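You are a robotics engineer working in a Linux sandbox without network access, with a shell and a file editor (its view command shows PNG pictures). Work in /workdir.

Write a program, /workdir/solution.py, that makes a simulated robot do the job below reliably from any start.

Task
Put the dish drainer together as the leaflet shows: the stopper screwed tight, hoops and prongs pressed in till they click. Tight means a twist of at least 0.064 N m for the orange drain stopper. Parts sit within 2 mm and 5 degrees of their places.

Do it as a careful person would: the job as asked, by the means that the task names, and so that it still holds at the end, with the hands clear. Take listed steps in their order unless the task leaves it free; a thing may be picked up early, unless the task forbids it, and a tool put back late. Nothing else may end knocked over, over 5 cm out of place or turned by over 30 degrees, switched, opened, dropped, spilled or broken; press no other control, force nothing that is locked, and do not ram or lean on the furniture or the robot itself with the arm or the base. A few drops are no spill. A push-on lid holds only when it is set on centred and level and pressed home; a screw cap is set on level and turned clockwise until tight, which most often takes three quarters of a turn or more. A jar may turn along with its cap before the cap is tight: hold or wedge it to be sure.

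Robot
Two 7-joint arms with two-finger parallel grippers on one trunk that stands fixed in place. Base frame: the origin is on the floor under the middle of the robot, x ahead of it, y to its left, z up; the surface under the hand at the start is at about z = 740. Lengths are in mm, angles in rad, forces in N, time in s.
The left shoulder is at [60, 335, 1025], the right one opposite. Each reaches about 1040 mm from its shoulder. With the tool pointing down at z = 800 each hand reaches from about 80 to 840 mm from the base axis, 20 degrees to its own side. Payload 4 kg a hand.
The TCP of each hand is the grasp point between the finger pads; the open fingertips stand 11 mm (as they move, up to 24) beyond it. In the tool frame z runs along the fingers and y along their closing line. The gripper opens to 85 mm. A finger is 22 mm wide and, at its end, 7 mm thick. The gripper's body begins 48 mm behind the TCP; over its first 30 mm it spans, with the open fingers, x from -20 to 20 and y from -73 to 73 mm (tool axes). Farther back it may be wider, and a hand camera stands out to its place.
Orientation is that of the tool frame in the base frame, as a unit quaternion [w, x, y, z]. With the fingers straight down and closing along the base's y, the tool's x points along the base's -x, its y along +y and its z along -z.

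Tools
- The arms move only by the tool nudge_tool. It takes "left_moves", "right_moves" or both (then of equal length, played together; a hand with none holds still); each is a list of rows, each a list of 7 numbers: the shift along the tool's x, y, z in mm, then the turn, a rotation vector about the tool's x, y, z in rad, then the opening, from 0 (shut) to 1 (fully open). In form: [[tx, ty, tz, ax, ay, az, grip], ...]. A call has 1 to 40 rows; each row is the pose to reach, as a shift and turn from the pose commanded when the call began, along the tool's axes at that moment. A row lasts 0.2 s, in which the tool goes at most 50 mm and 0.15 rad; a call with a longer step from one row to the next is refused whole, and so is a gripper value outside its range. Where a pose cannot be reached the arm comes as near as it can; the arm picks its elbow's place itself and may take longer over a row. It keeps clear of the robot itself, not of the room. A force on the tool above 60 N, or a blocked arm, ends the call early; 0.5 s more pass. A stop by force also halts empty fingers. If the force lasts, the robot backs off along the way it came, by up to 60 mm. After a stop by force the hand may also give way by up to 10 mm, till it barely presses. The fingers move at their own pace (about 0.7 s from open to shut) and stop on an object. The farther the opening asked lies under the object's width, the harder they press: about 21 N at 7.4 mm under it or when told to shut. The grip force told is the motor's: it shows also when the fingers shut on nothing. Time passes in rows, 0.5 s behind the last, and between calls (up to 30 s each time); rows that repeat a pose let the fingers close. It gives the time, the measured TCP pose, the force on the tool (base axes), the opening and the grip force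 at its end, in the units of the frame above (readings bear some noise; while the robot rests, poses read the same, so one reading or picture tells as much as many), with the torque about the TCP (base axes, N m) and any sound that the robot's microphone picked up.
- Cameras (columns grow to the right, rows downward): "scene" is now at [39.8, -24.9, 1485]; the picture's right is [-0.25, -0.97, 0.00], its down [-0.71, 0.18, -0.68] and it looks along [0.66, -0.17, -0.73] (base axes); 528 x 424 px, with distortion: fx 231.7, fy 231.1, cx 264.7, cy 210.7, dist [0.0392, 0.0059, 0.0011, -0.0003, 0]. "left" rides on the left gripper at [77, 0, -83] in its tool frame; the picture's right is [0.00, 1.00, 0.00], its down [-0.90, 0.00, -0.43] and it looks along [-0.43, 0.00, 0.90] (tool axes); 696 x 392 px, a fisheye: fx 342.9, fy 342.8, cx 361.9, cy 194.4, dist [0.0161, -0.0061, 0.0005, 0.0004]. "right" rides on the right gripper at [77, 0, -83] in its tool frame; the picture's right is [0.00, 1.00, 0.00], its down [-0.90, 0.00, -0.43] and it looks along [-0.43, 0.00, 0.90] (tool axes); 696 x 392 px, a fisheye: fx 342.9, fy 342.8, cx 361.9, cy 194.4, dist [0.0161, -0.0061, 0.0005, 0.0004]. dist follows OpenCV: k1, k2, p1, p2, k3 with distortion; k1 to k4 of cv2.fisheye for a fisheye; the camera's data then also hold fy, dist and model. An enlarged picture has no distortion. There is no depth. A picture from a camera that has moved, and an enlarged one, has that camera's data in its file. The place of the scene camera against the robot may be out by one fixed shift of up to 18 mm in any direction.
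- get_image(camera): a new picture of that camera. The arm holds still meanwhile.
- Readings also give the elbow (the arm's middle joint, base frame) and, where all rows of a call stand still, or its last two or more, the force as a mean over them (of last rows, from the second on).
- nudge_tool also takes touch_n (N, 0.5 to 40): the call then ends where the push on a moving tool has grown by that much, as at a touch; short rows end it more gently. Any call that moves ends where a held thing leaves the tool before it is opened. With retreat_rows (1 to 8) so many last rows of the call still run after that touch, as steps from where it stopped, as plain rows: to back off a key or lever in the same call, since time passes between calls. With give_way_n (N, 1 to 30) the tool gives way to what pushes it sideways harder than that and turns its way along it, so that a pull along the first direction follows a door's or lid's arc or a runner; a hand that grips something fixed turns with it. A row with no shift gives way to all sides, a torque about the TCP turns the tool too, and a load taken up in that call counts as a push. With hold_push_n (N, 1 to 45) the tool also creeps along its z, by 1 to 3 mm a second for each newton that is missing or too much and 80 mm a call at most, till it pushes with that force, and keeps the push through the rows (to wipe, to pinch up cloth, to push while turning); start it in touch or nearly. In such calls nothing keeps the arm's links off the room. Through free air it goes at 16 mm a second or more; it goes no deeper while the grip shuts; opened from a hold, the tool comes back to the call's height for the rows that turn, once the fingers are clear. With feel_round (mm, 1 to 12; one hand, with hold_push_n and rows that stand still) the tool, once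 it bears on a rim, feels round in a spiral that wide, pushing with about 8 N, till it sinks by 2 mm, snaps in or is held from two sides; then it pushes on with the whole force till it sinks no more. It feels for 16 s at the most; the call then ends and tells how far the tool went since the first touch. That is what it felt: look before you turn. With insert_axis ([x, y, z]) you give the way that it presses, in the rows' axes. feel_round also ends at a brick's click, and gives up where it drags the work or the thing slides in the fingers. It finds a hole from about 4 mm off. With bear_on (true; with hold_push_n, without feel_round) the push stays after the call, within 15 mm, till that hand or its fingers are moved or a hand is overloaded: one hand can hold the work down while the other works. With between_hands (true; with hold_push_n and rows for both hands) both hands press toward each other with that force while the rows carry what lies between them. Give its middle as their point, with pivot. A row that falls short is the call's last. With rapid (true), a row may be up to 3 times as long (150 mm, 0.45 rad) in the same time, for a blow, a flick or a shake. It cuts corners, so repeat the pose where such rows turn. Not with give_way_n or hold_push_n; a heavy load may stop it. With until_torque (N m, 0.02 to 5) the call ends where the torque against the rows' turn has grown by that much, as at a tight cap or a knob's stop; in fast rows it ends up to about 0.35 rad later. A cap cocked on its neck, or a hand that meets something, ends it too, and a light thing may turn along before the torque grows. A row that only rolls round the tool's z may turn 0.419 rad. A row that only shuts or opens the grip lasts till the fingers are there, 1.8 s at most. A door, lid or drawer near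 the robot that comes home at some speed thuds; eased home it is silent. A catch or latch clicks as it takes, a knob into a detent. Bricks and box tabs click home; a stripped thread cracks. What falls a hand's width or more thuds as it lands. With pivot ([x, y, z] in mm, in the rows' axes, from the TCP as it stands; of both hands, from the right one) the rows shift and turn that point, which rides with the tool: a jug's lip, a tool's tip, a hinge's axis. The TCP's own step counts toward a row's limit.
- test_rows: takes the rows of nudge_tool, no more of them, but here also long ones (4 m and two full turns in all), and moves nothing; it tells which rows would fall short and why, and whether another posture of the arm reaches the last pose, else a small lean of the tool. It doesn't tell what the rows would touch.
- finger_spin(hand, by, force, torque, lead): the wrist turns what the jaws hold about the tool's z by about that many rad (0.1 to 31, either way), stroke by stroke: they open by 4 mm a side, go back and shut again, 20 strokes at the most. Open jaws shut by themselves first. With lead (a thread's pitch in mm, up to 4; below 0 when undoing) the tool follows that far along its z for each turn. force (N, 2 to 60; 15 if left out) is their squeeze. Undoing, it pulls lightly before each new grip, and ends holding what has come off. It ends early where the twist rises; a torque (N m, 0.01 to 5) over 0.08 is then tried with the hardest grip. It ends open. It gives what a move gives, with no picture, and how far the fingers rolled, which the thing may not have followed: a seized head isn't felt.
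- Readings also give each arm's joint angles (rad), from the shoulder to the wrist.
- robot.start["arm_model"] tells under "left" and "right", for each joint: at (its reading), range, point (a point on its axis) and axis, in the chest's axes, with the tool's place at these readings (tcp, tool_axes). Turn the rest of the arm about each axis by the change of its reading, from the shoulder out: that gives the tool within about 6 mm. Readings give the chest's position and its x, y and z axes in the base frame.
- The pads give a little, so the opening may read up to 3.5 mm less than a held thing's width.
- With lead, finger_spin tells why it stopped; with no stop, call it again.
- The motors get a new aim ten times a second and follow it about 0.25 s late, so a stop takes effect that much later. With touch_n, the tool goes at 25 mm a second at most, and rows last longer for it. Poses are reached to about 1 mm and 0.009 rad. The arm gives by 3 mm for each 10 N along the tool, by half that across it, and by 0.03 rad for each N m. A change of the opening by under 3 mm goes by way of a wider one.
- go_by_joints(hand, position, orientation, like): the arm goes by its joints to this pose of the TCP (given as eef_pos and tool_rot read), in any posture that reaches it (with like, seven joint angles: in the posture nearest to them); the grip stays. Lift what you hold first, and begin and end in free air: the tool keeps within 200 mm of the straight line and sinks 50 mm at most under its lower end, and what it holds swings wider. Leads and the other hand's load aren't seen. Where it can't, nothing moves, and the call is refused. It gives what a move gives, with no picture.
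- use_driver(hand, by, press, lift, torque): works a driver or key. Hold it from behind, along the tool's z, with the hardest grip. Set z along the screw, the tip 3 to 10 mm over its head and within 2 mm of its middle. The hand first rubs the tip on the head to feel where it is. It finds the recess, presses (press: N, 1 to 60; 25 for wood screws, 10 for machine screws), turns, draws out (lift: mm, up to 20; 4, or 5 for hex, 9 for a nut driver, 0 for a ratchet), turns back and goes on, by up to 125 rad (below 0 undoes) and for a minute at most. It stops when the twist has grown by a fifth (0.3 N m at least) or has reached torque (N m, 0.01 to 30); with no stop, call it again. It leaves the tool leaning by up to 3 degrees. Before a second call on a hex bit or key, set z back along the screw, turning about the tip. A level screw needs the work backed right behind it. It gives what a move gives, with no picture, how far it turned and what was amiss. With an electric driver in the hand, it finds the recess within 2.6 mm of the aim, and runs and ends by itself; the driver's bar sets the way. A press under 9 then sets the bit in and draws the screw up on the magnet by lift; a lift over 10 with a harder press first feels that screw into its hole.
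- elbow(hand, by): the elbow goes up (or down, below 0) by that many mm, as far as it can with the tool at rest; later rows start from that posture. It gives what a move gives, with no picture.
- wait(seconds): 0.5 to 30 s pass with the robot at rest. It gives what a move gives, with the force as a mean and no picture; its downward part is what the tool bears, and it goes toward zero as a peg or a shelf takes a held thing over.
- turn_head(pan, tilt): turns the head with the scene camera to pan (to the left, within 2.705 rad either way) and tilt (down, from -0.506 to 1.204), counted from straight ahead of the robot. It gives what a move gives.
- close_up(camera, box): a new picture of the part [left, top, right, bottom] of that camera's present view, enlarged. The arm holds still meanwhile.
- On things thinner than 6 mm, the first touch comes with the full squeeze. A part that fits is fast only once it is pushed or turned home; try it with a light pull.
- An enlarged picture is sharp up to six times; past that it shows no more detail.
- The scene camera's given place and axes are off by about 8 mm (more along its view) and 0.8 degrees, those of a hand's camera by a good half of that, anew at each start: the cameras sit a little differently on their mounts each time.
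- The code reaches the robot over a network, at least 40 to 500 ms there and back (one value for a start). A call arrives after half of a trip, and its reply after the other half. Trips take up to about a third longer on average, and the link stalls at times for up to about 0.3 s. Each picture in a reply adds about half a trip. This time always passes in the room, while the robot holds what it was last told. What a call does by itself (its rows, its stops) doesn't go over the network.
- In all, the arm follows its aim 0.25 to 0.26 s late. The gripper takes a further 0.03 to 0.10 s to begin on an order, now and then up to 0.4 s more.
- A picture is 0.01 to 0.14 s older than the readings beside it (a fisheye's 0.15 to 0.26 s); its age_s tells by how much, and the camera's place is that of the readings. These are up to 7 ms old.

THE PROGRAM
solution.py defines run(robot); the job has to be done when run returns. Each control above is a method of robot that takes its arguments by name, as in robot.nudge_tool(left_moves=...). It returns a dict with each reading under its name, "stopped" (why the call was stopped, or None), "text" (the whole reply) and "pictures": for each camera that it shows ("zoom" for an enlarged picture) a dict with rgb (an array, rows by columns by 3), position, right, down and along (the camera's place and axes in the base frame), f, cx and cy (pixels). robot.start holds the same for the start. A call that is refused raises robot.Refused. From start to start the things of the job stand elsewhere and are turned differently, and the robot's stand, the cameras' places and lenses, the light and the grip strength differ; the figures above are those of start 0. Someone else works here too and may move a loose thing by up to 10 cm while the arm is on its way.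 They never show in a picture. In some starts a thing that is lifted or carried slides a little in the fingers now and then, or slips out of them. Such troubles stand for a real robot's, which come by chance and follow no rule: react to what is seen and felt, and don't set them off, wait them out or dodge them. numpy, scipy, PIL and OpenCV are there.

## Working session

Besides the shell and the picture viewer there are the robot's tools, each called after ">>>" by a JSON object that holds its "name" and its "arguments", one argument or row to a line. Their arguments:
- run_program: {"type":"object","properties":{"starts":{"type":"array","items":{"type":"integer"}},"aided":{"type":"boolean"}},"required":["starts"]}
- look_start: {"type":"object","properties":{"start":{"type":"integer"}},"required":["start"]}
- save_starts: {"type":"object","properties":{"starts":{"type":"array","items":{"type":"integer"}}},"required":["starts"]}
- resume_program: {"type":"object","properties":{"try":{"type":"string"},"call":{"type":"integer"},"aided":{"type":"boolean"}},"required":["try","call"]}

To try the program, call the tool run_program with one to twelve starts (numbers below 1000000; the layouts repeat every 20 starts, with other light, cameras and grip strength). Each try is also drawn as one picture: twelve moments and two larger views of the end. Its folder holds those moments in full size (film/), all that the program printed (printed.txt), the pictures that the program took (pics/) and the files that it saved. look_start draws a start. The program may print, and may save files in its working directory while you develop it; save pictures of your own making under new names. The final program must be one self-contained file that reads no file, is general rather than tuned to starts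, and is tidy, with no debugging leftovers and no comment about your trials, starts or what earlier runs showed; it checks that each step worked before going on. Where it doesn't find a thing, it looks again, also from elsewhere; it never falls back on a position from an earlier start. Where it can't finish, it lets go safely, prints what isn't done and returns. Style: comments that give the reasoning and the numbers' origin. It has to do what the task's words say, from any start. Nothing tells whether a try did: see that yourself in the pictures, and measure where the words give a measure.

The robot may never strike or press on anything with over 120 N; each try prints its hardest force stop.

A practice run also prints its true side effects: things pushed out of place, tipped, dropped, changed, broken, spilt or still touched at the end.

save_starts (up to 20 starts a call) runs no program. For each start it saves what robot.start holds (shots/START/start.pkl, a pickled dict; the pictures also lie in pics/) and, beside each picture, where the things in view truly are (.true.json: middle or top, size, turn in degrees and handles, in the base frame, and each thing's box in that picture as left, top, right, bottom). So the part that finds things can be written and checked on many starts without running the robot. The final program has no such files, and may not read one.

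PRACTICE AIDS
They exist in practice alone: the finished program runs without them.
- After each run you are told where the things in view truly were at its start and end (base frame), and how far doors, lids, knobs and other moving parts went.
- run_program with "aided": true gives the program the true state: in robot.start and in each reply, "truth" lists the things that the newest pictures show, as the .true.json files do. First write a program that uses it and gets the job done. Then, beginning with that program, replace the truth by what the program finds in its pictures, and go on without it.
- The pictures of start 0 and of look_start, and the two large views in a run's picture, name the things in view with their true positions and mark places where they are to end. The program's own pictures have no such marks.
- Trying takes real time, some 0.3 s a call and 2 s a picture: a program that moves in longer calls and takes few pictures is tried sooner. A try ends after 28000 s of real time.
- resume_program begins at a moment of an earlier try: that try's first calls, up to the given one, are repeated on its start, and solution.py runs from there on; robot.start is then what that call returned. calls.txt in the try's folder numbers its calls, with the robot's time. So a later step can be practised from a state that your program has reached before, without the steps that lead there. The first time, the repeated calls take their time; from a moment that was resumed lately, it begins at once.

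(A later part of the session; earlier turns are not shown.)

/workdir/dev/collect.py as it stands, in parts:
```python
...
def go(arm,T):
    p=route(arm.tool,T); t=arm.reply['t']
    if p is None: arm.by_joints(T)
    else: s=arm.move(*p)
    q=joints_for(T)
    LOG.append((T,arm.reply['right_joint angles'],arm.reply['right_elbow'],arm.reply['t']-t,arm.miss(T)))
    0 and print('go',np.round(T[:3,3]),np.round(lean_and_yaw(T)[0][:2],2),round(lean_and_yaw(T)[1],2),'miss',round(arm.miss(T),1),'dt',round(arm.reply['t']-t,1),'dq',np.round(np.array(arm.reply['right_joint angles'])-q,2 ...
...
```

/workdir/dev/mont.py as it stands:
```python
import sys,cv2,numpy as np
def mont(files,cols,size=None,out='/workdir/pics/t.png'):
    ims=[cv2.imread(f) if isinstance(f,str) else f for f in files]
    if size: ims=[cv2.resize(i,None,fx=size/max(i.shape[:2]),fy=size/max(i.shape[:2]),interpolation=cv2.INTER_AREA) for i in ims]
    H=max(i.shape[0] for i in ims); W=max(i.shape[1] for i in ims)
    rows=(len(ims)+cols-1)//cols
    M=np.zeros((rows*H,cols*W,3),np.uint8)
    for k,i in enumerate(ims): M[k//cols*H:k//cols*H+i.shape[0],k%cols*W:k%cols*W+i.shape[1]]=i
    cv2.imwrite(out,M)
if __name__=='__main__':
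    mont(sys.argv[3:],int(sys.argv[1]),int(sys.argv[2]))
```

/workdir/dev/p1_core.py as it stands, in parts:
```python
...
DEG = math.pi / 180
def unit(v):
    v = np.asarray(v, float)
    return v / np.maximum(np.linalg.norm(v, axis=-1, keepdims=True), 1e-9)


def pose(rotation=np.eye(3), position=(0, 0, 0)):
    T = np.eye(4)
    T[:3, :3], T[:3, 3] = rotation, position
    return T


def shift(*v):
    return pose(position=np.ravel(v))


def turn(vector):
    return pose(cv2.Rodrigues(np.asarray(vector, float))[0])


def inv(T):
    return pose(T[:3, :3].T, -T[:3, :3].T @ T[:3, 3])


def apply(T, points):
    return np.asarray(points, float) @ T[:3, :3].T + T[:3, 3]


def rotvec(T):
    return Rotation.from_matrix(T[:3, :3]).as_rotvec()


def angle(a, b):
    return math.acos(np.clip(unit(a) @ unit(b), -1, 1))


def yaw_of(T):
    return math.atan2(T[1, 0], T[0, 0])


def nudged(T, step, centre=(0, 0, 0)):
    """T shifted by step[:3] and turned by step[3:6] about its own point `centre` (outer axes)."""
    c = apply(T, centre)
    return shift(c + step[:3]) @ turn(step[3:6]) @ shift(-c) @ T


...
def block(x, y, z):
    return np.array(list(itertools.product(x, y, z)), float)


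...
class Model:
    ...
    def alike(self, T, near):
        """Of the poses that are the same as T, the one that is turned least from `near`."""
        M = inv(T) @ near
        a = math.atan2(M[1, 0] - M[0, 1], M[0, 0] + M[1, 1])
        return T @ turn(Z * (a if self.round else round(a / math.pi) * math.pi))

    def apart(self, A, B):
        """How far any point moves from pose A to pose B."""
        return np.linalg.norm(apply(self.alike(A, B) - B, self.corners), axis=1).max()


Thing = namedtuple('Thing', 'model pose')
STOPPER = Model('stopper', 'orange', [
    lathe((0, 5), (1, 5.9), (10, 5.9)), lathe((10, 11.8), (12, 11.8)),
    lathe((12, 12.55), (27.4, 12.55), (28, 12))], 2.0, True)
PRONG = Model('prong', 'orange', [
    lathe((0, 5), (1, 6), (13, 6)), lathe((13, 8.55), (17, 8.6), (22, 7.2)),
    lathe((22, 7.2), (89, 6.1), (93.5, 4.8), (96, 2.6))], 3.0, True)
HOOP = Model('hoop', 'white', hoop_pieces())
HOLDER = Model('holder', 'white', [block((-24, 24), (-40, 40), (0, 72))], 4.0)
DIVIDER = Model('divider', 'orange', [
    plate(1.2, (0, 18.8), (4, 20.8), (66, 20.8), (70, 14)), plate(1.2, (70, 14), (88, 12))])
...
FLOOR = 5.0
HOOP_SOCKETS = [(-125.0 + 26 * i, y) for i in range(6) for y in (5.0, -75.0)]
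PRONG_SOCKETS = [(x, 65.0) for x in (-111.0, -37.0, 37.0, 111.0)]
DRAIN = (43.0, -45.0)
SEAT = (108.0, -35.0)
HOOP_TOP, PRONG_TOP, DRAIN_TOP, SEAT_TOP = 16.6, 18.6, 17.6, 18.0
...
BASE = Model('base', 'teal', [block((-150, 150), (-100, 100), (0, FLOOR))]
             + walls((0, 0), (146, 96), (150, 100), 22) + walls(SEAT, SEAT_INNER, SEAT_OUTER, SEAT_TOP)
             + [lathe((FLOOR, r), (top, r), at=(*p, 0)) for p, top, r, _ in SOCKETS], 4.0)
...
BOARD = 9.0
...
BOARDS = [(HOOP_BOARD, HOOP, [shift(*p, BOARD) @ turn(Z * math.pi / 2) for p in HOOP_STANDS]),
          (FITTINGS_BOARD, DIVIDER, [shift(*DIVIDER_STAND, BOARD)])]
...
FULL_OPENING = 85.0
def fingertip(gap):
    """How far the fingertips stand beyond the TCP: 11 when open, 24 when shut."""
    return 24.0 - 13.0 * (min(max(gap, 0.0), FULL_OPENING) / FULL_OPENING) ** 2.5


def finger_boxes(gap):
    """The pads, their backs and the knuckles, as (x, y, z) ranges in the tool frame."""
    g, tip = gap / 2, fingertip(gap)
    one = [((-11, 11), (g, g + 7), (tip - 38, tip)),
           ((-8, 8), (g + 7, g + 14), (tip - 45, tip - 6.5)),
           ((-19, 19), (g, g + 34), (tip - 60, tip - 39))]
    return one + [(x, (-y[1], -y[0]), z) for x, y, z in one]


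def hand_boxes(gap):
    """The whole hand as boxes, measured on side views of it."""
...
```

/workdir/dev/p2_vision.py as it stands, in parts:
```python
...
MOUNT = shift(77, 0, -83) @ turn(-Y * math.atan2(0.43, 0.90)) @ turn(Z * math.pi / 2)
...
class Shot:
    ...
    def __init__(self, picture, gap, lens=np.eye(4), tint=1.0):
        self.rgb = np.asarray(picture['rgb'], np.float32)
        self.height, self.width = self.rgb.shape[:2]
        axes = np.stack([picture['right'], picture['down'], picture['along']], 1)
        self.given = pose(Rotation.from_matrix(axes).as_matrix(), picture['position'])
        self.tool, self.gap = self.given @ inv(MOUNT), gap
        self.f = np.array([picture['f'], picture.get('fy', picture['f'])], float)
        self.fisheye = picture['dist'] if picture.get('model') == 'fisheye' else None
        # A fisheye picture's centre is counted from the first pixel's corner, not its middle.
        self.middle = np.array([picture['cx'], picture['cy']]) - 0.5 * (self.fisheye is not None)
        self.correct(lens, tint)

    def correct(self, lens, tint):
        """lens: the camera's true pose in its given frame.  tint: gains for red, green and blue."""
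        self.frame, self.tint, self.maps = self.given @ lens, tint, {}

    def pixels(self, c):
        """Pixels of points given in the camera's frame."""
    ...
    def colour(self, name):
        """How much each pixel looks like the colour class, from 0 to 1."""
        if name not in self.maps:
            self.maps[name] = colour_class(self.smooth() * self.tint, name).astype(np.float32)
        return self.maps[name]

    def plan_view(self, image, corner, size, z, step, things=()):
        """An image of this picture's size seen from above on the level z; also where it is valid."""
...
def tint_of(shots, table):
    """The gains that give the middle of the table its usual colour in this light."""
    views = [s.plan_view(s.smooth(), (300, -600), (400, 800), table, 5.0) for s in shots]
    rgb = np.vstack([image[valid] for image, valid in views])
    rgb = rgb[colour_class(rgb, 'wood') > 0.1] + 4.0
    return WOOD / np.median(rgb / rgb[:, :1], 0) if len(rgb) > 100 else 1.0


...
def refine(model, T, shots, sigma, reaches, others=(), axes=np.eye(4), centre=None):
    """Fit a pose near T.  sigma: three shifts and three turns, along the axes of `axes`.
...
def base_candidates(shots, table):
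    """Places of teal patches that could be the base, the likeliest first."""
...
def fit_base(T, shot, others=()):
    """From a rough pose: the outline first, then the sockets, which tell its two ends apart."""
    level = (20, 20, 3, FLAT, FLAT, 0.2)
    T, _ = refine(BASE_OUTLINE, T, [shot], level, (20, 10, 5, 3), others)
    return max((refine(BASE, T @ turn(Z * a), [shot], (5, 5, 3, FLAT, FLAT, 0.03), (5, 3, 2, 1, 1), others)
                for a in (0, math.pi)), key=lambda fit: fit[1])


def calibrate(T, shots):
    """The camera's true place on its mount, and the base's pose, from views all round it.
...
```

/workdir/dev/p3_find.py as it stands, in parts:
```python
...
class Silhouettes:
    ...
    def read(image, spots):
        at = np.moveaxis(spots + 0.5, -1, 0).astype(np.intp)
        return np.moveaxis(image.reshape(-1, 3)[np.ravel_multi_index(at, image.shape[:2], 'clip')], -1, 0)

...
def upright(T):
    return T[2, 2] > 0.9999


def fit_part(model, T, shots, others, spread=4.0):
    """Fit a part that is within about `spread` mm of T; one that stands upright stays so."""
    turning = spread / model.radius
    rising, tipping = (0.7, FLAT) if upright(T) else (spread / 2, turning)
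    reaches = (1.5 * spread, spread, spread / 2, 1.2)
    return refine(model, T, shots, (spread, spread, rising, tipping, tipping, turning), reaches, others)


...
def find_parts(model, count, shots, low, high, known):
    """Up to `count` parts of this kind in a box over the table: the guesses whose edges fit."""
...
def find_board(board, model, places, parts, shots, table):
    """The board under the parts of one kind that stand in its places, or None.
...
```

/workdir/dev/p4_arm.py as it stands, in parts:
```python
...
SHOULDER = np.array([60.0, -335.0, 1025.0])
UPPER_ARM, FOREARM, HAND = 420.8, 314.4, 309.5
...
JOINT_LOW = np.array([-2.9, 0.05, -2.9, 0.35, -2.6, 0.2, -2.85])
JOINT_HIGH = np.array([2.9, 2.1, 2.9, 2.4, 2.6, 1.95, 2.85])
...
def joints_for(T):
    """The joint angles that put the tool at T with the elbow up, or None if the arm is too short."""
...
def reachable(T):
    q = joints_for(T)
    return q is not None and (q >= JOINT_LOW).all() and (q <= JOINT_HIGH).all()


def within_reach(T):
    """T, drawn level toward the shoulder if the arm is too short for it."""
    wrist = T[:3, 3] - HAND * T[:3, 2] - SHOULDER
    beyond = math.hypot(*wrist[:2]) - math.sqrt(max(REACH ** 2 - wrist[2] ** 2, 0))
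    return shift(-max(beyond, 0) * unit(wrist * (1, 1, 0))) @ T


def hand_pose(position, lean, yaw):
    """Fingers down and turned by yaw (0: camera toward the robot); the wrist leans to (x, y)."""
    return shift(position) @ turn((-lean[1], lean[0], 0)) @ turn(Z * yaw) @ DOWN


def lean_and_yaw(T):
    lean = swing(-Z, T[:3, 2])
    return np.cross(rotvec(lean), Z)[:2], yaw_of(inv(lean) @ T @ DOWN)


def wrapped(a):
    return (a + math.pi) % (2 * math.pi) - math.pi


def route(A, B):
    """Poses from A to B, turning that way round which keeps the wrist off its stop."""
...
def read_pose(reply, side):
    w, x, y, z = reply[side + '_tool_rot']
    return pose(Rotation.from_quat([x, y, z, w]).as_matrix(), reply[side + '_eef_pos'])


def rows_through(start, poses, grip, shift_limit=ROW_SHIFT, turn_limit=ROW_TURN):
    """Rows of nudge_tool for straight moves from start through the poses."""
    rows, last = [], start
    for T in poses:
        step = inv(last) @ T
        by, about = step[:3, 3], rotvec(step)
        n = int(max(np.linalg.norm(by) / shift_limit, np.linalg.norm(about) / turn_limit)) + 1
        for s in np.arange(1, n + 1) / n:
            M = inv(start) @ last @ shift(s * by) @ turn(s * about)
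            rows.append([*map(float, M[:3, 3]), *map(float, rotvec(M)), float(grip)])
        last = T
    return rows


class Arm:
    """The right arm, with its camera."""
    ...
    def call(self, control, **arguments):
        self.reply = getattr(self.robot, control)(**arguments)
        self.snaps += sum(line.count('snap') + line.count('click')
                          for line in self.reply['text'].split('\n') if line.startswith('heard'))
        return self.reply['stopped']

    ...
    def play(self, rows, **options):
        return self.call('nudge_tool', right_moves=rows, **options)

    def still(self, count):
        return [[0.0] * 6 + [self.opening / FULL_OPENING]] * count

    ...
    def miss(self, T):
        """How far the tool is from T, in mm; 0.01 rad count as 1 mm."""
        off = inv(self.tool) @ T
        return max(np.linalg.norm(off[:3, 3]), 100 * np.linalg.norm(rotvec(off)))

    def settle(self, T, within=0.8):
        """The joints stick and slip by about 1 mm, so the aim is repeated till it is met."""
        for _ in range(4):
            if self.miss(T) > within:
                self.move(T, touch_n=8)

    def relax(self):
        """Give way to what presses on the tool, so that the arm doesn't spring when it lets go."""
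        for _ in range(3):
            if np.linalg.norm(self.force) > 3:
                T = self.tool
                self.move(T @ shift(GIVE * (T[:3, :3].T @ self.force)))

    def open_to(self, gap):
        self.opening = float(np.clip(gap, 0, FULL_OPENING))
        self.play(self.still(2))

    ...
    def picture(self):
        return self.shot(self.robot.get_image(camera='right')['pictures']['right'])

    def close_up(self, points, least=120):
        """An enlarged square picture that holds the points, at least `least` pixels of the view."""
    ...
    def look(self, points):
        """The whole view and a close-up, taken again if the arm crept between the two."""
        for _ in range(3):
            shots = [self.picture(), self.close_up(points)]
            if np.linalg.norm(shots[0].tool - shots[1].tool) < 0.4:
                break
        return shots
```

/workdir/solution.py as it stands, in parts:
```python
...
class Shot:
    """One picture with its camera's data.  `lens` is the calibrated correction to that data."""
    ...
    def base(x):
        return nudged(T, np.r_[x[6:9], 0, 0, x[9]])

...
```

```bash
cd /workdir/dev; sed -i 's/if np.linalg.norm(shots\[0\].tool - shots\[1\].tool) < 0.4:/if np.linalg.norm(apply(shots[0].tool - shots[1].tool, 60 * Z)) < 0.6:/' p4_arm.py
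cat > p5_plan.py <<'E'


# ---------------------------------------------------------------------------- the scene

TABLE = 740.0       # from the task; the base's fitted pose gives it more exactly
TRAVEL = 128.0      # the hand and its load travel this high; a prong in its stand reaches 105


class Scene:
    """What is known to be where."""

    def __init__(self):
        self.base = None
        self.fitted = []        # the parts that are in place, with poses in the base's frame
        self.loose = []
        self.boards = {}
        self.shots = []         # the views of the last survey

    @property
    def table(self):
        return TABLE if self.base is None else self.base[2, 3]

    def parts(self, without=None):
        return ([Thing(model, self.base @ T) for model, T in self.fitted]
                + [part for part in self.loose if part is not without])

    def replace(self, part, *by):
        self.loose = [other for other in self.loose if other is not part] + list(by)

    def points(self, without=None):
        things = [Thing(BASE, self.base), *self.boards.values(), *self.parts(without)]
        return np.vstack([apply(T, model.skin) for model, T in things])

    def trespass(self, T):
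        """How many mm the hand at T stands out toward the leaflet or the wall on the right.

        The leaflet leans back by 27 degrees, is 265 high, and may begin right behind the base."""
        x, y, z = (apply(T, HAND_CORNERS) - (0, 0, self.table)).T
        back = T[0, 3] + 40
        if self.base is not None:
            back = max(back, apply(self.base, BASE.corners)[:, 0].max() + 15)
        return max(((x - back - 0.5 * z) * (z < 290)).max(), min(T[1, 3] - 120, -680) - y.min(), 0)

    def strain(self, T):
        """The cost of a pose of the tool; infinite if the arm can't take it."""
        q = joints_for(T)
        wrist = T[:3, 3] - HAND * T[:3, 2]
        if q is None or wrist[0] < 170:     # that is where the trunk begins
            return math.inf
        room = min((q - JOINT_LOW).min(), (JOINT_HIGH - q).min())
        return math.inf if room < 0 else angle(T[:3, 2], -Z) ** 2 + max(0.3 - room, 0) + self.trespass(T) / 40

    def raised(self, T, load=(), height=TRAVEL):
        """T, lifted till the hand and its load (points in the tool frame) are that high."""
        lowest = apply(T, np.vstack([HAND_CORNERS, *load]))[:, 2].min()
        return shift(0, 0, max(self.table + height - lowest, 0)) @ T

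    def free(self, T, gap, points, margin):
        """Whether the hand can come straight down to T without meeting the table or the points."""
        boxes = hand_boxes(gap)
        boxes += np.where(np.arange(len(boxes)) < 4, margin, margin + 3)[:, None, None] * np.array([-1, 1])
        up = np.where(abs(T[2, :3]) < 1e-6, 1e-6, T[2, :3])
        for box in boxes:
            corners = apply(T, block(*box))
            low, high = corners.min(0), corners.max(0)
            if low[2] < self.table - 1:
                return False
            near = points[(points > low).all(1) & (points[:, :2] < high[:2]).all(1)]
            # The heights of the hand at which each point is between each pair of the box's sides.
            heights = (apply(inv(T), near)[:, :, None] - box) / up[:, None]
            if (heights.max(2).min(1) > np.maximum(heights.min(2).max(1), 0)).any():
                return False
        return True

    def bare_spots(self, near, radius):
        """Places of bare table with that much room round them, nearest first and well apart."""
        corner, step = np.array([200.0, -750.0]), 5.0
        views = [s.plan_view(s.colour('wood'), corner, (500, 1000), self.table, step) for s in self.shots]
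        wood = sum(v * valid for v, valid in views) / np.maximum(sum(valid for _, valid in views), 1) > 0.5
        taken = np.clip(((self.points()[:, :2] - corner) / step).astype(int), 0, np.array(wood.shape) - 1)
        wood[tuple(taken.T)] = wood[[0, -1]] = wood[:, [0, -1]] = False
        room = step * cv2.distanceTransform(wood.astype(np.uint8), cv2.DIST_L2, 5)
        found = []
        for spot in sorted(corner + step * np.argwhere(room > min(radius, 0.9 * room.max())),
                           key=lambda p: np.linalg.norm(p - near[:2])):
            if all(np.linalg.norm(spot - other) > 90 for other in found):
                found.append(spot)
        return found[:3]


# ---------------------------------------------------------------------------- planning a grip

# tool: the tool's pose in the part's frame.  width: the part's, between the pads.
Grasp = namedtuple('Grasp', 'tool width cost')
# Where the gripped point lies on the pad (across it, and from its tip), and that place's cost.
PAD_SPOTS = ((0, 14, 0.0), (0, 7, 0.2), (4, 5.5, 0.4), (-4, 5.5, 0.4), (7, 4, 0.7), (-7, 4, 0.7), (0, 2, 1.0))


def grasps(point, closing, width, cost=0.0):
    """Grasps of one point, with the hand anywhere round the line along which it closes."""
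    toward = X if closing is Z else -Z
    frame = pose(np.stack([np.cross(closing, toward), closing, toward], 1), point)
    return [Grasp(frame @ turn(Y * tilt) @ shift(-across, 0, depth - fingertip(width)), width,
                  cost + extra + 0.5 * min(abs(tilt), 1))
            for tilt in np.arange(-165, 181, 15) * DEG for across, depth, extra in PAD_SPOTS]


# The first point of each part is the one for a part that stands upright.
GRASPS = {model: sorted(itertools.chain(*lists), key=lambda grasp: grasp.cost) for model, lists in {
    STOPPER: [grasps((0, 0, 20.5), Y, 25.5), grasps((0, 0, 14), Z, 28, 1.0)],
    PRONG: [grasps((0, 0, 74), Y, 13), grasps((0, 0, 48), Y, 13.5, 0.6)],
    HOOP: [grasps((0, 0, 80), Y, 8), grasps((40, 0, 48), X, 8, 1.0), grasps((-40, 0, 48), X, 8, 1.0)],
    HOLDER: [grasps((0, 0, 59), X, 48), grasps((0, 0, 36), X, 48, 0.5), grasps((22.7, 0, 36), Z, 72, 1.0)],
    DIVIDER: [grasps((0, 0, 87), Y, 2.4), grasps((0, 0, 80), X, 26, 1.0), grasps((0, 0, 56), X, 41.6, 1.5)],
}.items()}

# pose: the part's, where the hand goes to.  gap: the opening on the way in or out.
Stop = namedtuple('Stop', 'cost pose gap')


def turnings(model, T):
    """The poses in which the part looks as it does at T; a round one's begin with y level."""
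    if model.round and abs(T[2, 2]) < 0.95:
        level = unit(np.cross(Z, T[:3, 2]))
        T = pose(np.stack([np.cross(level, T[:3, 2]), level, T[:3, 2]], 1), T[:3, 3])
    return [T @ S for S in model.turns]


def best_stop(scene, model, poses, grasp, points, gaps, now):
    """The cheapest of the part's poses at which the hand fits, with this grasp; or None.

    `gaps` are the openings to try, as room beside the part.  `now` is where the tool is."""
    options = []
    for P in poses:
        T = P @ grasp.tool
        if T[2, 2] < -0.45 and abs(T[2, 1]) < 0.5:      # leaning 63 degrees at most, closing about level
            cost = scene.strain(T)
            if cost < math.inf:
                top = scene.raised(T, [apply(inv(grasp.tool), model.corners)])
                short = np.linalg.norm(within_reach(top) - top)
                if short < 15:
                    options.append((cost + short / 30 + 0.02 * (1 - T[:3, 0] @ now[:3, 0]), P))
    found = []
    for cost, P in sorted(options, key=lambda option: option[0]):
        if found and cost > min(stop.cost for stop in found):
            break
        T = P @ grasp.tool
        if scene.free(T, grasp.width, points, 1.0):
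            for k, (room, margin) in enumerate(gaps):
                gap = min(grasp.width + 2 * room, FULL_OPENING)
                if scene.free(T, gap, points, margin):
                    found.append(Stop(cost + 0.25 * k, P, gap))
                    break
    return min(found, key=lambda stop: stop.cost, default=None)


# Room beside the part and margin to other things: ample if that can be had, else tight.
PICK_GAPS = ((8, 6.0), (8, 2.5), (4, 1.5), (2.2, 0.8))
DROP_GAPS = ((5, 5.0), (2.2, 0.8))


def plan_pick(scene, part, targets, now):
    """The cheapest (grasp, stop) to pick the part up so that it can go to one of the targets."""
    model, points = part.model, scene.points(without=part)
    poses, best, limit = turnings(*part), None, math.inf
    for grasp in GRASPS[model]:
        if grasp.cost >= limit:
            break
        if not clears_itself(model, grasp):
            continue
        pick = best_stop(scene, model, poses, grasp, points, PICK_GAPS, now)
        if pick and grasp.cost + pick.cost < limit:
            drop = best_stop(scene, model, targets, grasp, points, DROP_GAPS, pick.pose @ grasp.tool)
            if drop and grasp.cost + pick.cost + drop.cost < limit:
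                best, limit = (grasp, pick), grasp.cost + pick.cost + drop.cost
    return best


def clears_itself(model, grasp):
    """Whether nothing of the hand but the pads' faces meets the part."""
    points = apply(inv(grasp.tool), model.skin)[:, None]
    boxes = hand_boxes(grasp.width + 4)
    return not ((points > boxes[:, :, 0]) & (points < boxes[:, :, 1])).all(2).any()


def view_pose(scene, point, yaw, slant, distance, load):
    """A pose from which the camera sees the point, as near to that yaw and slant as may be.

    The slant is the hand's lean toward the camera's side.  The point is seen 0.2 rad above the
    picture's middle, clear of the fingers, and so from 14 degrees more than the slant."""
    aim = apply(MOUNT, distance * np.array([0, -math.sin(0.2), math.cos(0.2)]))
    best, limit = None, math.inf
    changes = itertools.product(np.arange(-5, 6) * 0.15, np.arange(-5, 6) * 0.15, (0, 0.4, -0.4, 0.8, -0.8))
    for change in sorted(changes, key=lambda c: math.hypot(c[0], c[1], c[2] / 2)):
        cost = 4 * math.hypot(change[0], change[1], change[2] / 2)
        if cost > limit:
            break
        lean = change[:2] - slant * np.array([math.cos(yaw + change[2]), math.sin(yaw + change[2])])
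        if np.linalg.norm(lean) < 0.9:
            T = scene.raised(hand_pose(point, lean, yaw + change[2]) @ shift(-aim), load)
            cost += scene.strain(T)
            if cost < limit:
                best, limit = T, cost
    return best
E
python3 - <<'E'
s=open('p1_core.py').read()
s+='''

HAND_CORNERS = np.vstack([block(*box) for gap in (0, FULL_OPENING) for box in hand_boxes(gap)])
'''
s=s.replace('''    return one + [(x, (-y[1], -y[0]), z) for x, y, z in one]''','''    return [box for x, y, z in one for box in ((x, y, z), (x, (-y[1], -y[0]), z))]''')
open('p1_core.py','w').write(s)
E
cat > p6_job.py <<'E'


# ---------------------------------------------------------------------------- the job

# Each part's place in the base's frame, in the leaflet's order.  The stopper's is where its
# thread begins: three turns of 2 mm take it down onto its gasket.
STEPS = ([Thing(STOPPER, shift(*DRAIN, 12.2))]
         + [Thing(PRONG, shift(*p, FLOOR)) for p in PRONG_SOCKETS]
         + [Thing(HOOP, shift(x, -35, FLOOR) @ turn(Z * math.pi / 2)) for x, _ in HOOP_SOCKETS[::2]]
         + [Thing(HOLDER, shift(*SEAT, FLOOR)), Thing(DIVIDER, shift(*SEAT, FLOOR + 2.5))])
SCREWED_HOME = shift(*DRAIN, DRAIN_TOP - 11.6)
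# How far above its place a part meets the mouth of what it goes into.
MOUTH = {STOPPER: DRAIN_TOP - 12.2, PRONG: PRONG_TOP - FLOOR, HOOP: HOOP_TOP - FLOOR,
         HOLDER: SEAT_TOP - FLOOR, DIVIDER: 72 - 2.5}
# The ways a part can be put down to be gripped anew, the one nearest to upright first.
RESTS = {STOPPER: (UPRIGHT, FLAT_ON), PRONG: (FLAT_ON,), HOOP: (ON_EDGE,), DIVIDER: (ON_EDGE,),
         HOLDER: (UPRIGHT, ON_EDGE, FLAT_ON)}
LEFT_PARK = (340, 580, 1120)    # beside the left shoulder, out of the right arm's way
YAWS = (-0.4, -2.5, -4.6)       # a third of a turn apart, within the wrist's range


class Surprise(Exception):
    """Things are not as the last look showed them."""


def up(height):
    return shift(0, 0, height)


class Job:
    def __init__(self, robot):
        self.arm, self.scene = Arm(robot), Scene()
        self.held = None        # the part in the fingers, with its pose in the tool frame
        self.width = 0.0        # the gap at which it was gripped
        self.lost_at = None     # where the hand was when a part left it
        self.calibrated = False

    # ------------------------------------------------------------------ moving

    @property
    def load(self):
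        return [apply(self.held.pose, self.held.model.corners)] if self.held else []

    @property
    def carried(self):
        return [Thing(self.held.model, self.arm.tool @ self.held.pose)] if self.held else []

    def check_grip(self):
        if self.held and self.arm.gap < 0.5 * self.width:
            name, self.held, self.lost_at = self.held.model.name, None, self.arm.tool[:3, 3]
            raise Surprise(f'the {name} has left the fingers')

    def move(self, *poses, **options):
        """A move through what should be free air."""
        stopped = self.arm.move(*poses, **options)
        self.check_grip()
        if stopped:
            raise Surprise(f'a move was stopped: {stopped}')

    def rise(self):
        """Straight up to the travel height; slowly at first, out of a stand or past a neighbour."""
        T = self.arm.tool
        height = self.scene.raised(T, self.load)[2, 3] - T[2, 3]
        if height > 3:
            steps = [h for h in (4, 10, 16, 22, 30, 45, 75, 105) if h < height] + [height]
            self.move(*[within_reach(up(h) @ T) for h in steps])

    def travel(self, T):
        """To the travel height over T."""
        self.rise()
        path = route(self.arm.tool, within_reach(self.scene.raised(T, self.load)))
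        self.move(*[within_reach(self.scene.raised(P, self.load)) for P in path])

    def lower(self, T):
        """Down to T from above it, feeling for anything in the way."""
        height = self.arm.tool[2, 3] - T[2, 3]
        self.move(*[within_reach(up(h) @ T) for h in np.arange(0, max(height, 1), 25)[::-1]], touch_n=8)

    def views(self, point, distance, slant, yaws=YAWS, zoom=0):
        """Pictures of a place from all round, beginning at the side that the hand is on."""
        poses = [view_pose(self.scene, point, yaw, slant, distance, self.load) for yaw in yaws]
        poses = [T for T in poses if T is not None]
        shots = []
        for T in poses[::-1] if self.arm.reply['right_joint angles'][6] < 0 else poses:
            self.travel(T)
            self.arm.play(self.arm.still(1))
            shots.append(self.arm.close_up(point + block(*[(-zoom, zoom)] * 3)) if zoom else self.arm.picture())
        return shots

    # ------------------------------------------------------------------ looking

    def find_base(self):
        """Look over the table till the base is seen; the first time, calibrate the camera on it."""
        arm, scene = self.arm, self.scene
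        first = (480, -240) if scene.base is None else scene.base[:2, 3]
        for place in (first, first, (550, 50), (550, -520), (380, -240), (680, -240)):
            shots = self.views(np.r_[place, scene.table], 480, 0.0, (-0.4, -3.1))
            if not self.calibrated:
                arm.tint = tint_of(shots, scene.table)
            for T in base_candidates([s.corrected(arm.lens, arm.tint) for s in shots], scene.table)[:2]:
                if self.measure_base(T):
                    return
        raise Surprise('the base is not to be seen')

    def measure_base(self, T):
        arm, scene = self.arm, self.scene
        if self.calibrated:
            shots = self.views(T[:3, 3], 330, 0.1, (lean_and_yaw(arm.tool)[1],))
            T, share = fit_base(T, shots[0], self.carried) if shots else (T, 0)
        else:
            shots = self.views(T[:3, 3], 300, 0.3, (-0.3, -1.4, -2.5, -3.6, -4.8))
            lens, T, shares = calibrate((base_candidates(shots, scene.table) + [T])[0], shots)
            share = shares.min() if len(shots) > 3 else 0
            if share > 0.55:
                arm.lens, self.calibrated = lens, True
        if share > 0.55:
            scene.base, scene.shots = T, [s.corrected(arm.lens, arm.tint) for s in shots]
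        return share > 0.55

    def survey(self, wide):
        """Find the loose parts: on both sides of the base, and wherever one was lost."""
        scene = self.scene
        self.arm.opening = FULL_OPENING     # the fingers hide least when they are wide apart
        self.find_base()
        middle = scene.base[:3, 3]
        places = [middle + (-50, 320, 0), middle + (-50, -290, 0)]
        if wide:
            places += [middle + (dx, dy, 0) for dx, dy in ((-200, -450), (120, -450), (-200, 0), (0, 520))]
        if self.lost_at is not None or scene.fitted:
            places.append(middle)
        if self.lost_at is not None:
            places.append(np.r_[self.lost_at[:2], scene.table])
        for place in sorted(places, key=lambda p: -p[1]):
            scene.shots += self.views(place, 380, 0.25)
        low, high = np.r_[150, middle[1] - 620, scene.table], middle + (260, 680, 115)
        scene.loose = []
        for model in (PRONG, DIVIDER, STOPPER, HOLDER, HOOP):
            count = sum(s.model is model for s in STEPS) - sum(s.model is model for s in scene.fitted)
            if count:
                scene.loose += find_parts(model, count, scene.shots, low, high, scene.parts())
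        for board, model, places in BOARDS:
            found = find_board(board, model, places, scene.loose, scene.shots, scene.table)
            if found:
                scene.boards[board] = found

    def study(self, part):
        """The part as close, slanting views show it, or None if it isn't there."""
        model, scene = part.model, self.scene
        centre = apply(part.pose, model.centre)
        self.arm.opening = FULL_OPENING
        shots = self.views(centre, 250, 0.45, zoom=model.radius + 15)
        low, high = np.r_[centre[:2] - 70, scene.table], np.r_[centre[:2] + 70, scene.table + 115]
        found = find_parts(model, 1, shots, low, high, scene.parts(without=part))
        scene.replace(part, *found)
        return found[0] if found else None

    def track_base(self, shots, near):
        """Fit the base anew: it slides easily.  The fit is best at its point `near`."""
        scene = self.scene
        others = scene.parts() + self.carried
        T, share = refine(BASE, scene.base, shots, (3, 3, 1, 0.003, 0.003, 0.02), (4, 2, 1.2, 0.8), others,
                          centre=near)
        if share < 0.6:
            T, share = fit_base(scene.base, shots[0], others)
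        if share < 0.6:
            raise Surprise('the base is not where it was')
        scene.base = pose(turn(Z * yaw_of(T))[:3, :3], (0, 0, 0))
        scene.base[:3, 3] = apply(T, near) - apply(scene.base, near)

    def track_held(self, shots):
        """Fit the part in the fingers.  The flat pads let it slide and turn only in their plane,
        though a hoop can roll about its wire, too."""
        model, T = self.held
        tool = shots[0].tool
        grip = apply(inv(T), (0, 0, fingertip(self.width) - 10))
        sigma = (2.5, 0.5, 3, 0.03 if model is HOOP else 0.012, 0.06, 0.03 if model is HOOP else 0.01)
        best, best_share = None, 0.0
        for slid, turned in itertools.product((0, 8, -8), (0, 0.15, -0.15, 0.3, -0.3)):
            start = tool @ nudged(T, np.array([0, 0, slid, 0, turned, 0]), grip)
            P, share = refine(model, start, shots, sigma, (5, 3, 1.5, 1, 0.8), self.scene.parts(), tool, grip)
            if share > best_share:
                best, best_share = P, share
            if share > 0.7:
                break
        if best_share < 0.4:
            raise Surprise(f'the {model.name} is not seen in the fingers')
        self.held = Thing(model, inv(tool) @ best)

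    # ------------------------------------------------------------------ picking up

    def in_socket(self, T, step):
        """Whether a part at T has its foot in the step's socket."""
        off = inv(self.scene.base @ step.pose) @ step.model.alike(T, self.scene.base @ step.pose)
        return (math.hypot(*off[:2, 3]) < 4 and off[2, 3] < MOUTH[step.model] - 1.5
                and np.linalg.norm(rotvec(off)) < 0.3)

    def targets(self, step, near):
        """Lists of poses to bring a part to: its place, else ever less upright on the table."""
        model, scene = step.model, self.scene
        yield turnings(model, scene.base @ step.pose)
        spots = scene.bare_spots(near, model.radius + 45)
        for rest in RESTS[model]:
            T = rest @ shift(-model.centre)
            T = up(scene.table - model.lowest(T)) @ T
            halves = (0, math.pi) if rest is not UPRIGHT else (0,)
            yield [shift(*spot, 0) @ turn(Z * yaw) @ T @ turn(Z * half) for spot in spots
                   for yaw in np.arange(0, 360, 30) * DEG for half in halves]

    def choose(self, step):
        """A part for this step and how to grip it.  One that has fallen goes first."""
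        model, scene = step.model, self.scene
        parts = [part for part in scene.loose if part.model is model]
        for part in sorted(parts, key=lambda p: (not self.in_socket(p.pose, step), upright(p.pose),
                                                 np.linalg.norm(p.pose[:3, 3] - SHOULDER))):
            if model in SELF_STANDING or not upright(part.pose):
                part = self.study(part)
                if part is None:
                    continue
            for targets in self.targets(step, part.pose[:3, 3]):
                plan = plan_pick(scene, part, targets, self.arm.tool)
                if plan:
                    return (part, *plan)
        raise Surprise(f'no {model.name} is seen where it can be gripped')

    def take(self, step):
        arm, scene = self.arm, self.scene
        part, grasp, stop = self.choose(step)
        model, T = part.model, stop.pose
        self.rise()
        arm.opening = stop.gap
        self.travel(T @ grasp.tool)
        # Look from the travel height, and again from just over the part if that is much lower.
        top = apply(T, model.corners)[:, 2].max() - scene.table
        for height in [TRAVEL] + [top + 15] * (top < TRAVEL - 50):
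            if height < TRAVEL:
                self.lower(scene.raised(T @ grasp.tool, height=height))
            fit, share = fit_part(model, T, [arm.close_up(apply(T, model.corners))], scene.parts(without=part))
            if share < 0.5:
                raise Surprise(f'the {model.name} is not where it was')
            T = model.alike(fit, T)
        goal = T @ grasp.tool
        self.lower(up(12) @ goal)
        arm.settle(up(12) @ goal)
        if arm.move(goal, step=3, touch_n=5):
            arm.relax()
            if arm.miss(goal) > 4:
                raise Surprise(f'the fingers met something over the {model.name}')
        arm.open_to(0)
        scene.replace(part)
        if abs(arm.gap - grasp.width) > max(1.5, 0.2 * grasp.width):
            arm.open_to(stop.gap)
            raise Surprise(f'the fingers did not close on the {model.name}')
        # Closing has centred the part between the pads; along them it is where it was seen.
        off = inv(arm.tool) @ goal
        self.held, self.width = Thing(model, shift(off[0, 3], 0, off[2, 3]) @ inv(grasp.tool)), arm.gap

    # ------------------------------------------------------------------ putting in

    def release(self, gap):
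        self.arm.relax()
        part, self.held = self.carried[0], None
        self.arm.open_to(gap)
        return part

    def deliver(self, step):
        """Bring the held part to its place and fasten it (True), or put it down (False)."""
        model, scene = step.model, self.scene
        if self.in_socket(self.carried[0].pose, step):
            return self.fasten(step, self.width + 4.4)
        self.rise()
        grasp = Grasp(inv(self.held.pose), self.width, 0.0)
        for k, targets in enumerate(self.targets(step, self.arm.tool[:3, 3])):
            stop = best_stop(scene, model, targets, grasp, scene.points(), DROP_GAPS, self.arm.tool)
            if stop and k == 0:
                self.insert(step, stop.pose)
                return self.fasten(step, stop.gap)
            if stop:
                self.put_down(stop)
                return False
        raise Surprise(f'there is no room for the {model.name}')

    def put_down(self, stop):
        arm = self.arm
        self.travel(stop.pose @ inv(self.held.pose))
        self.track_held([arm.picture()])
        goal = self.held.model.alike(stop.pose, self.carried[0].pose) @ inv(self.held.pose)
        self.lower(up(BOARD + 6) @ goal)
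        arm.move(up(-5) @ goal, step=1.5, touch_n=3)
        self.check_grip()
        self.scene.loose.append(self.release(stop.gap))
        self.rise()

    def aim(self, step):
        """Look at the held part and its socket together; returns the tool's pose for its place."""
        model, scene = step.model, self.scene
        socket = apply(scene.base @ step.pose, model.corners.clip(max=(99, 99, 0))) + Z * MOUTH[model]
        shots = self.arm.look(np.vstack([socket - 15, socket + 15, apply(self.carried[0].pose, model.corners)]))
        self.track_held(shots)
        self.track_base(shots, step.pose[:3, 3])
        place = scene.base @ step.pose
        if model is DIVIDER:        # it goes by the holder, which has play in its seat
            seat = scene.base @ STEPS[-2].pose
            holder, share = refine(HOLDER, seat, shots, (1, 1, 0.5, 0.005, 0.005, 0.015), (2, 1.2, 0.8), self.carried)
            if share > 0.4:
                place = holder @ inv(seat) @ place
        return model.alike(place, self.carried[0].pose) @ inv(self.held.pose)

    def insert(self, step, place):
        """Bring the part's foot into its socket."""
        arm, mouth = self.arm, MOUTH[step.model]
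        self.travel(place @ inv(self.held.pose))
        goal = self.aim(step)
        for attempt in range(4):
            self.lower(up(mouth + 9) @ goal)
            for _ in range(3):
                last, goal = goal, self.aim(step)
                arm.settle(up(mouth + 5) @ goal, 0.6)
                if step.model.apart(goal @ self.held.pose, last @ self.held.pose) < 2 and arm.miss(up(mouth + 5) @ goal) < 2:
                    break
            deep = up(mouth - min(mouth, 20)) @ goal
            arm.move(deep, step=1.5, touch_n=4)
            self.check_grip()
            if attempt and arm.tool[2, 3] - goal[2, 3] > mouth - min(0.5 * mouth, 9):
                arm.play(arm.still(2), hold_push_n=6, feel_round=3, insert_axis=(-arm.tool[2, :3]).tolist())
                self.check_grip()
            if arm.tool[2, 3] - goal[2, 3] < mouth - min(0.5 * mouth, 9):
                return
            self.move(up(10) @ arm.tool)
        raise Surprise(f'the {step.model.name} does not go in')

    def fasten(self, step, gap):
        arm, scene, model = self.arm, self.scene, step.model
        snaps = arm.snaps
        if model is STOPPER:
            self.screw()
            step = Thing(model, SCREWED_HOME)
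        else:
            height = (self.carried[0].pose - scene.base @ step.pose)[2, 3]
            if height > 15:
                arm.move(up(8 - height) @ arm.tool, step=4, touch_n=6)
            arm.move(up(-min(height, 15) - 12) @ arm.tool, step=1.5, touch_n=19 if model in (PRONG, HOOP) else 6)
            self.check_grip()
            self.release(gap)
        self.rise()
        T = model.alike(scene.base @ step.pose, scene.base @ step.pose)
        shots = arm.look(apply(T, model.corners))
        fit, share = refine(model, T, shots, (1, 1, 3, 0.03, 0.03, 0.02), (3, 2, 1.2, 0.8), scene.parts())
        print('   fastened', model.name, 'snaps', arm.snaps - snaps, 'share', round(share, 2), np.round((inv(T) @ fit)[:3, 3], 1))
        scene.fitted.append(step)
        return True

    def screw(self):
        arm, scene = self.arm, self.scene
        for stroke in range(14):
            axis = scene.base @ STEPS[0].pose
            start, arc = arm.tool, []
            while len(arc) < 21:
                T = axis @ turn(-Z * 0.135 * (len(arc) + 1)) @ inv(axis) @ start
                if not reachable(T) or abs(joints_for(T)[6] - joints_for((arc or [start])[-1])[6]) > 1:
                    break
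                arc.append(T)
            if len(arc) > 2:
                stopped = arm.play(rows_through(start, arc, 0), hold_push_n=5, until_torque=0.06)
                self.check_grip()
                print('   stroke', round(wrapped(yaw_of(start) - yaw_of(arm.tool)), 2), arm.tool[:3, 3].round(1), stopped, np.round([arm.call('wait', seconds=0.5) or arm.reply['right_torque'][2] for _ in range(5)], 2))
                if stopped:
                    break
                if len(arc) == 21:
                    continue
            part = self.release(self.width + 16)
            self.regrip(part.pose[2, 3])
        self.release(self.width + 16)

    def regrip(self, height):
        arm, scene = self.arm, self.scene
        self.track_base(arm.look(apply(scene.base @ STEPS[0].pose, block((-40, 40), (-40, 40), (0,)))), STEPS[0].pose[:3, 3])
        axis = scene.base @ STEPS[0].pose
        axis[2, 3] = height
        grasp = GRASPS[STOPPER][0]
        tool = grasp.tool @ shift(0, 0, -7)
        poses = [P @ tool for P in turnings(STOPPER, axis) if reachable(P @ tool)]
        goal = max(poses, key=lambda T: -joints_for(T)[6])
        self.move(*route(arm.tool, goal), touch_n=0 or None) if 0 else self.move(*route(arm.tool, goal))
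        arm.settle(goal)
        arm.open_to(0)
        self.held, self.width = Thing(STOPPER, inv(arm.tool) @ axis), arm.gap

    # ------------------------------------------------------------------ the whole

    def install(self, step):
        for attempt in range(10):
            try:
                if self.held is None:
                    self.take(step)
                if self.deliver(step):
                    self.lost_at = None
                    return True
            except Surprise as surprise:
                print(f'Looking again: {surprise}.')
                self.recover(attempt)
        return False

    def recover(self, attempt):
        self.arm.relax()
        if self.held:
            self.find_base()
        else:
            self.rise()
            self.survey(wide=attempt > 1)

    def work(self):
        left = read_pose(self.arm.reply, 'left')
        self.arm.call('nudge_tool', left_moves=rows_through(left, [pose(left[:3, :3], LEFT_PARK)], 1.0))
        self.survey(wide=False)
        for step in STEPS:
            self.install(step)


def run(robot):
    Job(robot).work()
E
python3 - <<'E'
s=open('p2_vision.py').read()
s=s.replace("self.correct(lens, tint)","self.corrected(lens, tint)").replace("def correct(self","def corrected(self").replace("self.given @ lens, tint, {}\n","self.given @ lens, tint, {}\n        return self\n")
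open('p2_vision.py','w').write(s)
E
python3 - <<'E'
from lib import *
for yaw in (-0.4,-2.5,-4.6): print(yaw, joints_for(hand_pose((500,-240,800),(0,0),yaw)).round(2))
print(GRASPS[STOPPER][0].tool.round(1), GRASPS[PRONG][0].tool.round(1))
E
```

```text
-0.4 [ 0.21  0.66 -0.    1.82  0.    0.66  2.53]
-2.5 [0.21 0.66 0.   1.82 0.   0.66 0.43]
-4.6 [ 0.21  0.66  0.    1.82 -0.    0.66 -1.67]
[[-1.   0.   0.   0. ]
 [ 0.   1.   0.   0. ]
 [ 0.   0.  -1.  29.9]
 [ 0.   0.   0.   1. ]] [[-1.   0.   0.   0. ]
 [ 0.   1.   0.   0. ]
 [ 0.   0.  -1.  83.9]
 [ 0.   0.   0.   1. ]]
```

```bash
cd /workdir/dev; python3 - <<'E'
s=open('p6_job.py').read()
s=s.replace("goal = max(poses, key=lambda T: -joints_for(T)[6])","goal = max(poses, key=lambda T: joints_for(T)[6])")
s=s.replace("self.move(*route(arm.tool, goal), touch_n=0 or None) if 0 else self.move(*route(arm.tool, goal))","self.move(*route(arm.tool, goal))")
s=s.replace("YAWS = (-0.4, -2.5, -4.6)","YAWS = (-0.6, -2.7, -4.8)")
open('p6_job.py','w').write(s)
E
cat > debug.py <<'E'


# ======== dev only
import pickle, time as _time, traceback, builtins
_LOG = open('log.txt', 'w')
_STATE = dict(t=0.0, pic=0, truth={}, rec=[], depth=0, calls=0)
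def log(*a):
    builtins.print(f'[{_STATE["calls"]:4d} {_STATE["t"]:6.1f}]', *a, file=_LOG, flush=True)
def print(*a):
    log('PRINT', *a)
    if not str(a[0]).startswith('  '): builtins.print(f'[{_STATE["calls"]} {_STATE["t"]:.0f}s]', *a)
def _p(T, m=None):
    c = T[:3, 3] if m is None else apply(T, m.centre)
    return f'{np.round(c, 1).tolist()} tilt {angle(T[:3, 2], Z if m else -Z) / DEG:.1f} yaw {(yaw_of(T) if m else lean_and_yaw(T)[1]) / DEG:.1f}'
def _truth(m, T):
    c = apply(T, m.centre); best = None
    for t in _STATE['truth']:
        if m.name in t['name'] and 'board' not in t['name'] and (best is None or np.linalg.norm(c - t['centre']) < np.linalg.norm(c - best['centre'])): best = t
    return '' if best is None else f' | err {np.round(c - best["centre"], 1).tolist()} true tilt {best.get("tilt")} yaw {best.get("yaw")}'
class _Proxy:
    def __init__(self, robot):
        self._r = robot; self.start = robot.start; self.Refused = robot.Refused
    def __getattr__(self, name):
        f = getattr(self._r, name)
        def g(**k):
            o = f(**k); _STATE['calls'] += 1
            if 'truth' in o and o.get('pictures'): _STATE['truth'] = o['truth'] or []
            for p in o.get('pictures', {}).values():
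                p['call'] = _STATE['calls']
            if 't' in o:
                _STATE['t'] = o['t']
            if 'right_eef_pos' in o and name != 'wait':
                opts = {a: b for a, b in k.items() if 'moves' not in a and a != 'insert_axis'}
                heard = [l for l in o['text'].split('\n') if l.startswith('heard') or l.startswith('felt') or 'short' in l]
                log('    ', name[:5], len(k.get('right_moves', [])), opts or '', _p(read_pose(o, 'right')), 'F', o['right_wrist_force'], 'gap', o['right_finger_gap'], 'q7', o['right_joint angles'][6], o['stopped'] or '', heard or '')
            return o
        return g
_shot_init = Shot.__init__
def _init(self, picture, gap, *a):
    _shot_init(self, picture, gap, *a); self.call = picture.get('call', 0)
Shot.__init__ = _init
_refine = refine
def refine(model, T, shots, sigma, reaches, others=(), axes=np.eye(4), centre=None):
    P, q = _refine(model, T, shots, sigma, reaches, others, axes, centre)
    if not _STATE['depth']:
        log('  fit', model.name, 'pics', [s.call for s in shots], 'q %.2f' % q, 'moved %.1f' % np.linalg.norm(apply(P - T, model.corners), axis=1).max(), _p(P, model), _truth(model, P))
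        _STATE['rec'].append(dict(model=model.name, T=T, P=P, q=q, sigma=sigma, reaches=reaches, axes=axes, centre=centre, others=[(m.name, U) for m, U in others],
                                  shots=[(s.call, s.gap, inv(s.given) @ s.frame, s.tint) for s in shots]))
    return P, q
_find_parts = find_parts
def find_parts(model, count, shots, low, high, known):
    _STATE['depth'] += 1; t = _time.process_time()
    F = _find_parts(model, count, shots, low, high, known); _STATE['depth'] -= 1
    log('find', model.name, len(F), 'of', count, 'pics', [s.call for s in shots], '%.1fs' % (_time.process_time() - t))
    for f in F: log('     ', _p(f.pose, model), _truth(model, f.pose) if len(shots) < 4 else '')
    _STATE['rec'].append(dict(find=model.name, count=count, low=low, high=high, others=[(m.name, U) for m, U in known], found=[f.pose for f in F],
                              shots=[(s.call, s.gap, inv(s.given) @ s.frame, s.tint) for s in shots]))
    return F
_calibrate = calibrate
def calibrate(T, shots):
    r = _calibrate(T, shots); log('calibrate', np.round(r[0][:3, 3], 1), np.round(rotvec(r[0]), 4), _p(r[1], BASE), np.round(r[2], 2), _truth(BASE, r[1])); return r
_plan_pick = plan_pick
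def plan_pick(scene, part, targets, now):
    t = _time.process_time(); r = _plan_pick(scene, part, targets, now)
    log('plan', part.model.name, _p(part.pose, part.model), len(targets), '%.1fs' % (_time.process_time() - t), None if r is None else f'grasp {np.round(r[0].tool[:3, 3], 1).tolist()} tilt {angle(r[0].tool[:3, 2], -Z) / DEG:.0f} cost {r[0].cost:.2f} pick {r[1].cost:.2f} gap {r[1].gap}')
    return r
for _n in ('survey', 'find_base', 'study', 'take', 'deliver', 'insert', 'fasten', 'put_down', 'screw', 'recover', 'install', 'finish', 'press', 'inspect'):
    if hasattr(Job, _n):
        def _wrap(f, n):
            def g(self, *a, **k):
                log('==', n, *[x.model.name for x in a if isinstance(x, Thing)]); return f(self, *a, **k)
            return g
        setattr(Job, _n, _wrap(getattr(Job, _n), _n))
_run = run
def run(robot):
    try: _run(_Proxy(robot))
    except Exception: log(traceback.format_exc()); builtins.print(traceback.format_exc()[-1500:])
    finally: pickle.dump(_STATE['rec'], open('rec.pkl', 'wb')); log('END')
E
cat > build.sh <<'E'
#!/bin/bash
# build.sh        -> the final program;  build.sh FILE.. -> with dev files appended
cd /workdir/dev; cat p[0-9]_*.py "$@" > ../solution.py; python3 -c "import ast;ast.parse(open('../solution.py').read())" && wc -l ../solution.py
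E
chmod +x build.sh; ls ../runs/009_start0/pics | head -8; cat ../runs/009_start0/pics/$(ls ../runs/009_start0/pics | grep json | sed -n 5p) | head -c 900; head -12 ../runs/009_start0/calls.txt; python3 -m pyflakes --version
```

```text
000_left.json
000_left.png
000_right.json
000_right.png
000_scene.json
000_scene.png
004_right.json
004_right.png
{"position": [602.8, -81.7, 989.8], "right": [0.2257, 0.8642, -0.4496], "down": [0.8353, 0.0659, 0.5458], "along": [0.5013, -0.4987, -0.7071], "f": 342.9, "cx": 361.9, "cy": 194.4, "fy": 342.8, "dist": [0.0161, -0.0061, 0.0005, 0.0004], "model": "fisheye", "age_s": 0.212}1 3.8 s nudge_tool
2 5.2 s nudge_tool
3 5.2 s get_image
4 8.1 s nudge_tool
5 8.2 s get_image
6 8.3 s close_up
7 12.0 s nudge_tool
8 12.1 s get_image
9 12.2 s close_up
10 15.7 s nudge_tool
11 15.8 s get_image
12 15.9 s close_up
python3.13: No module named pyflakes
```

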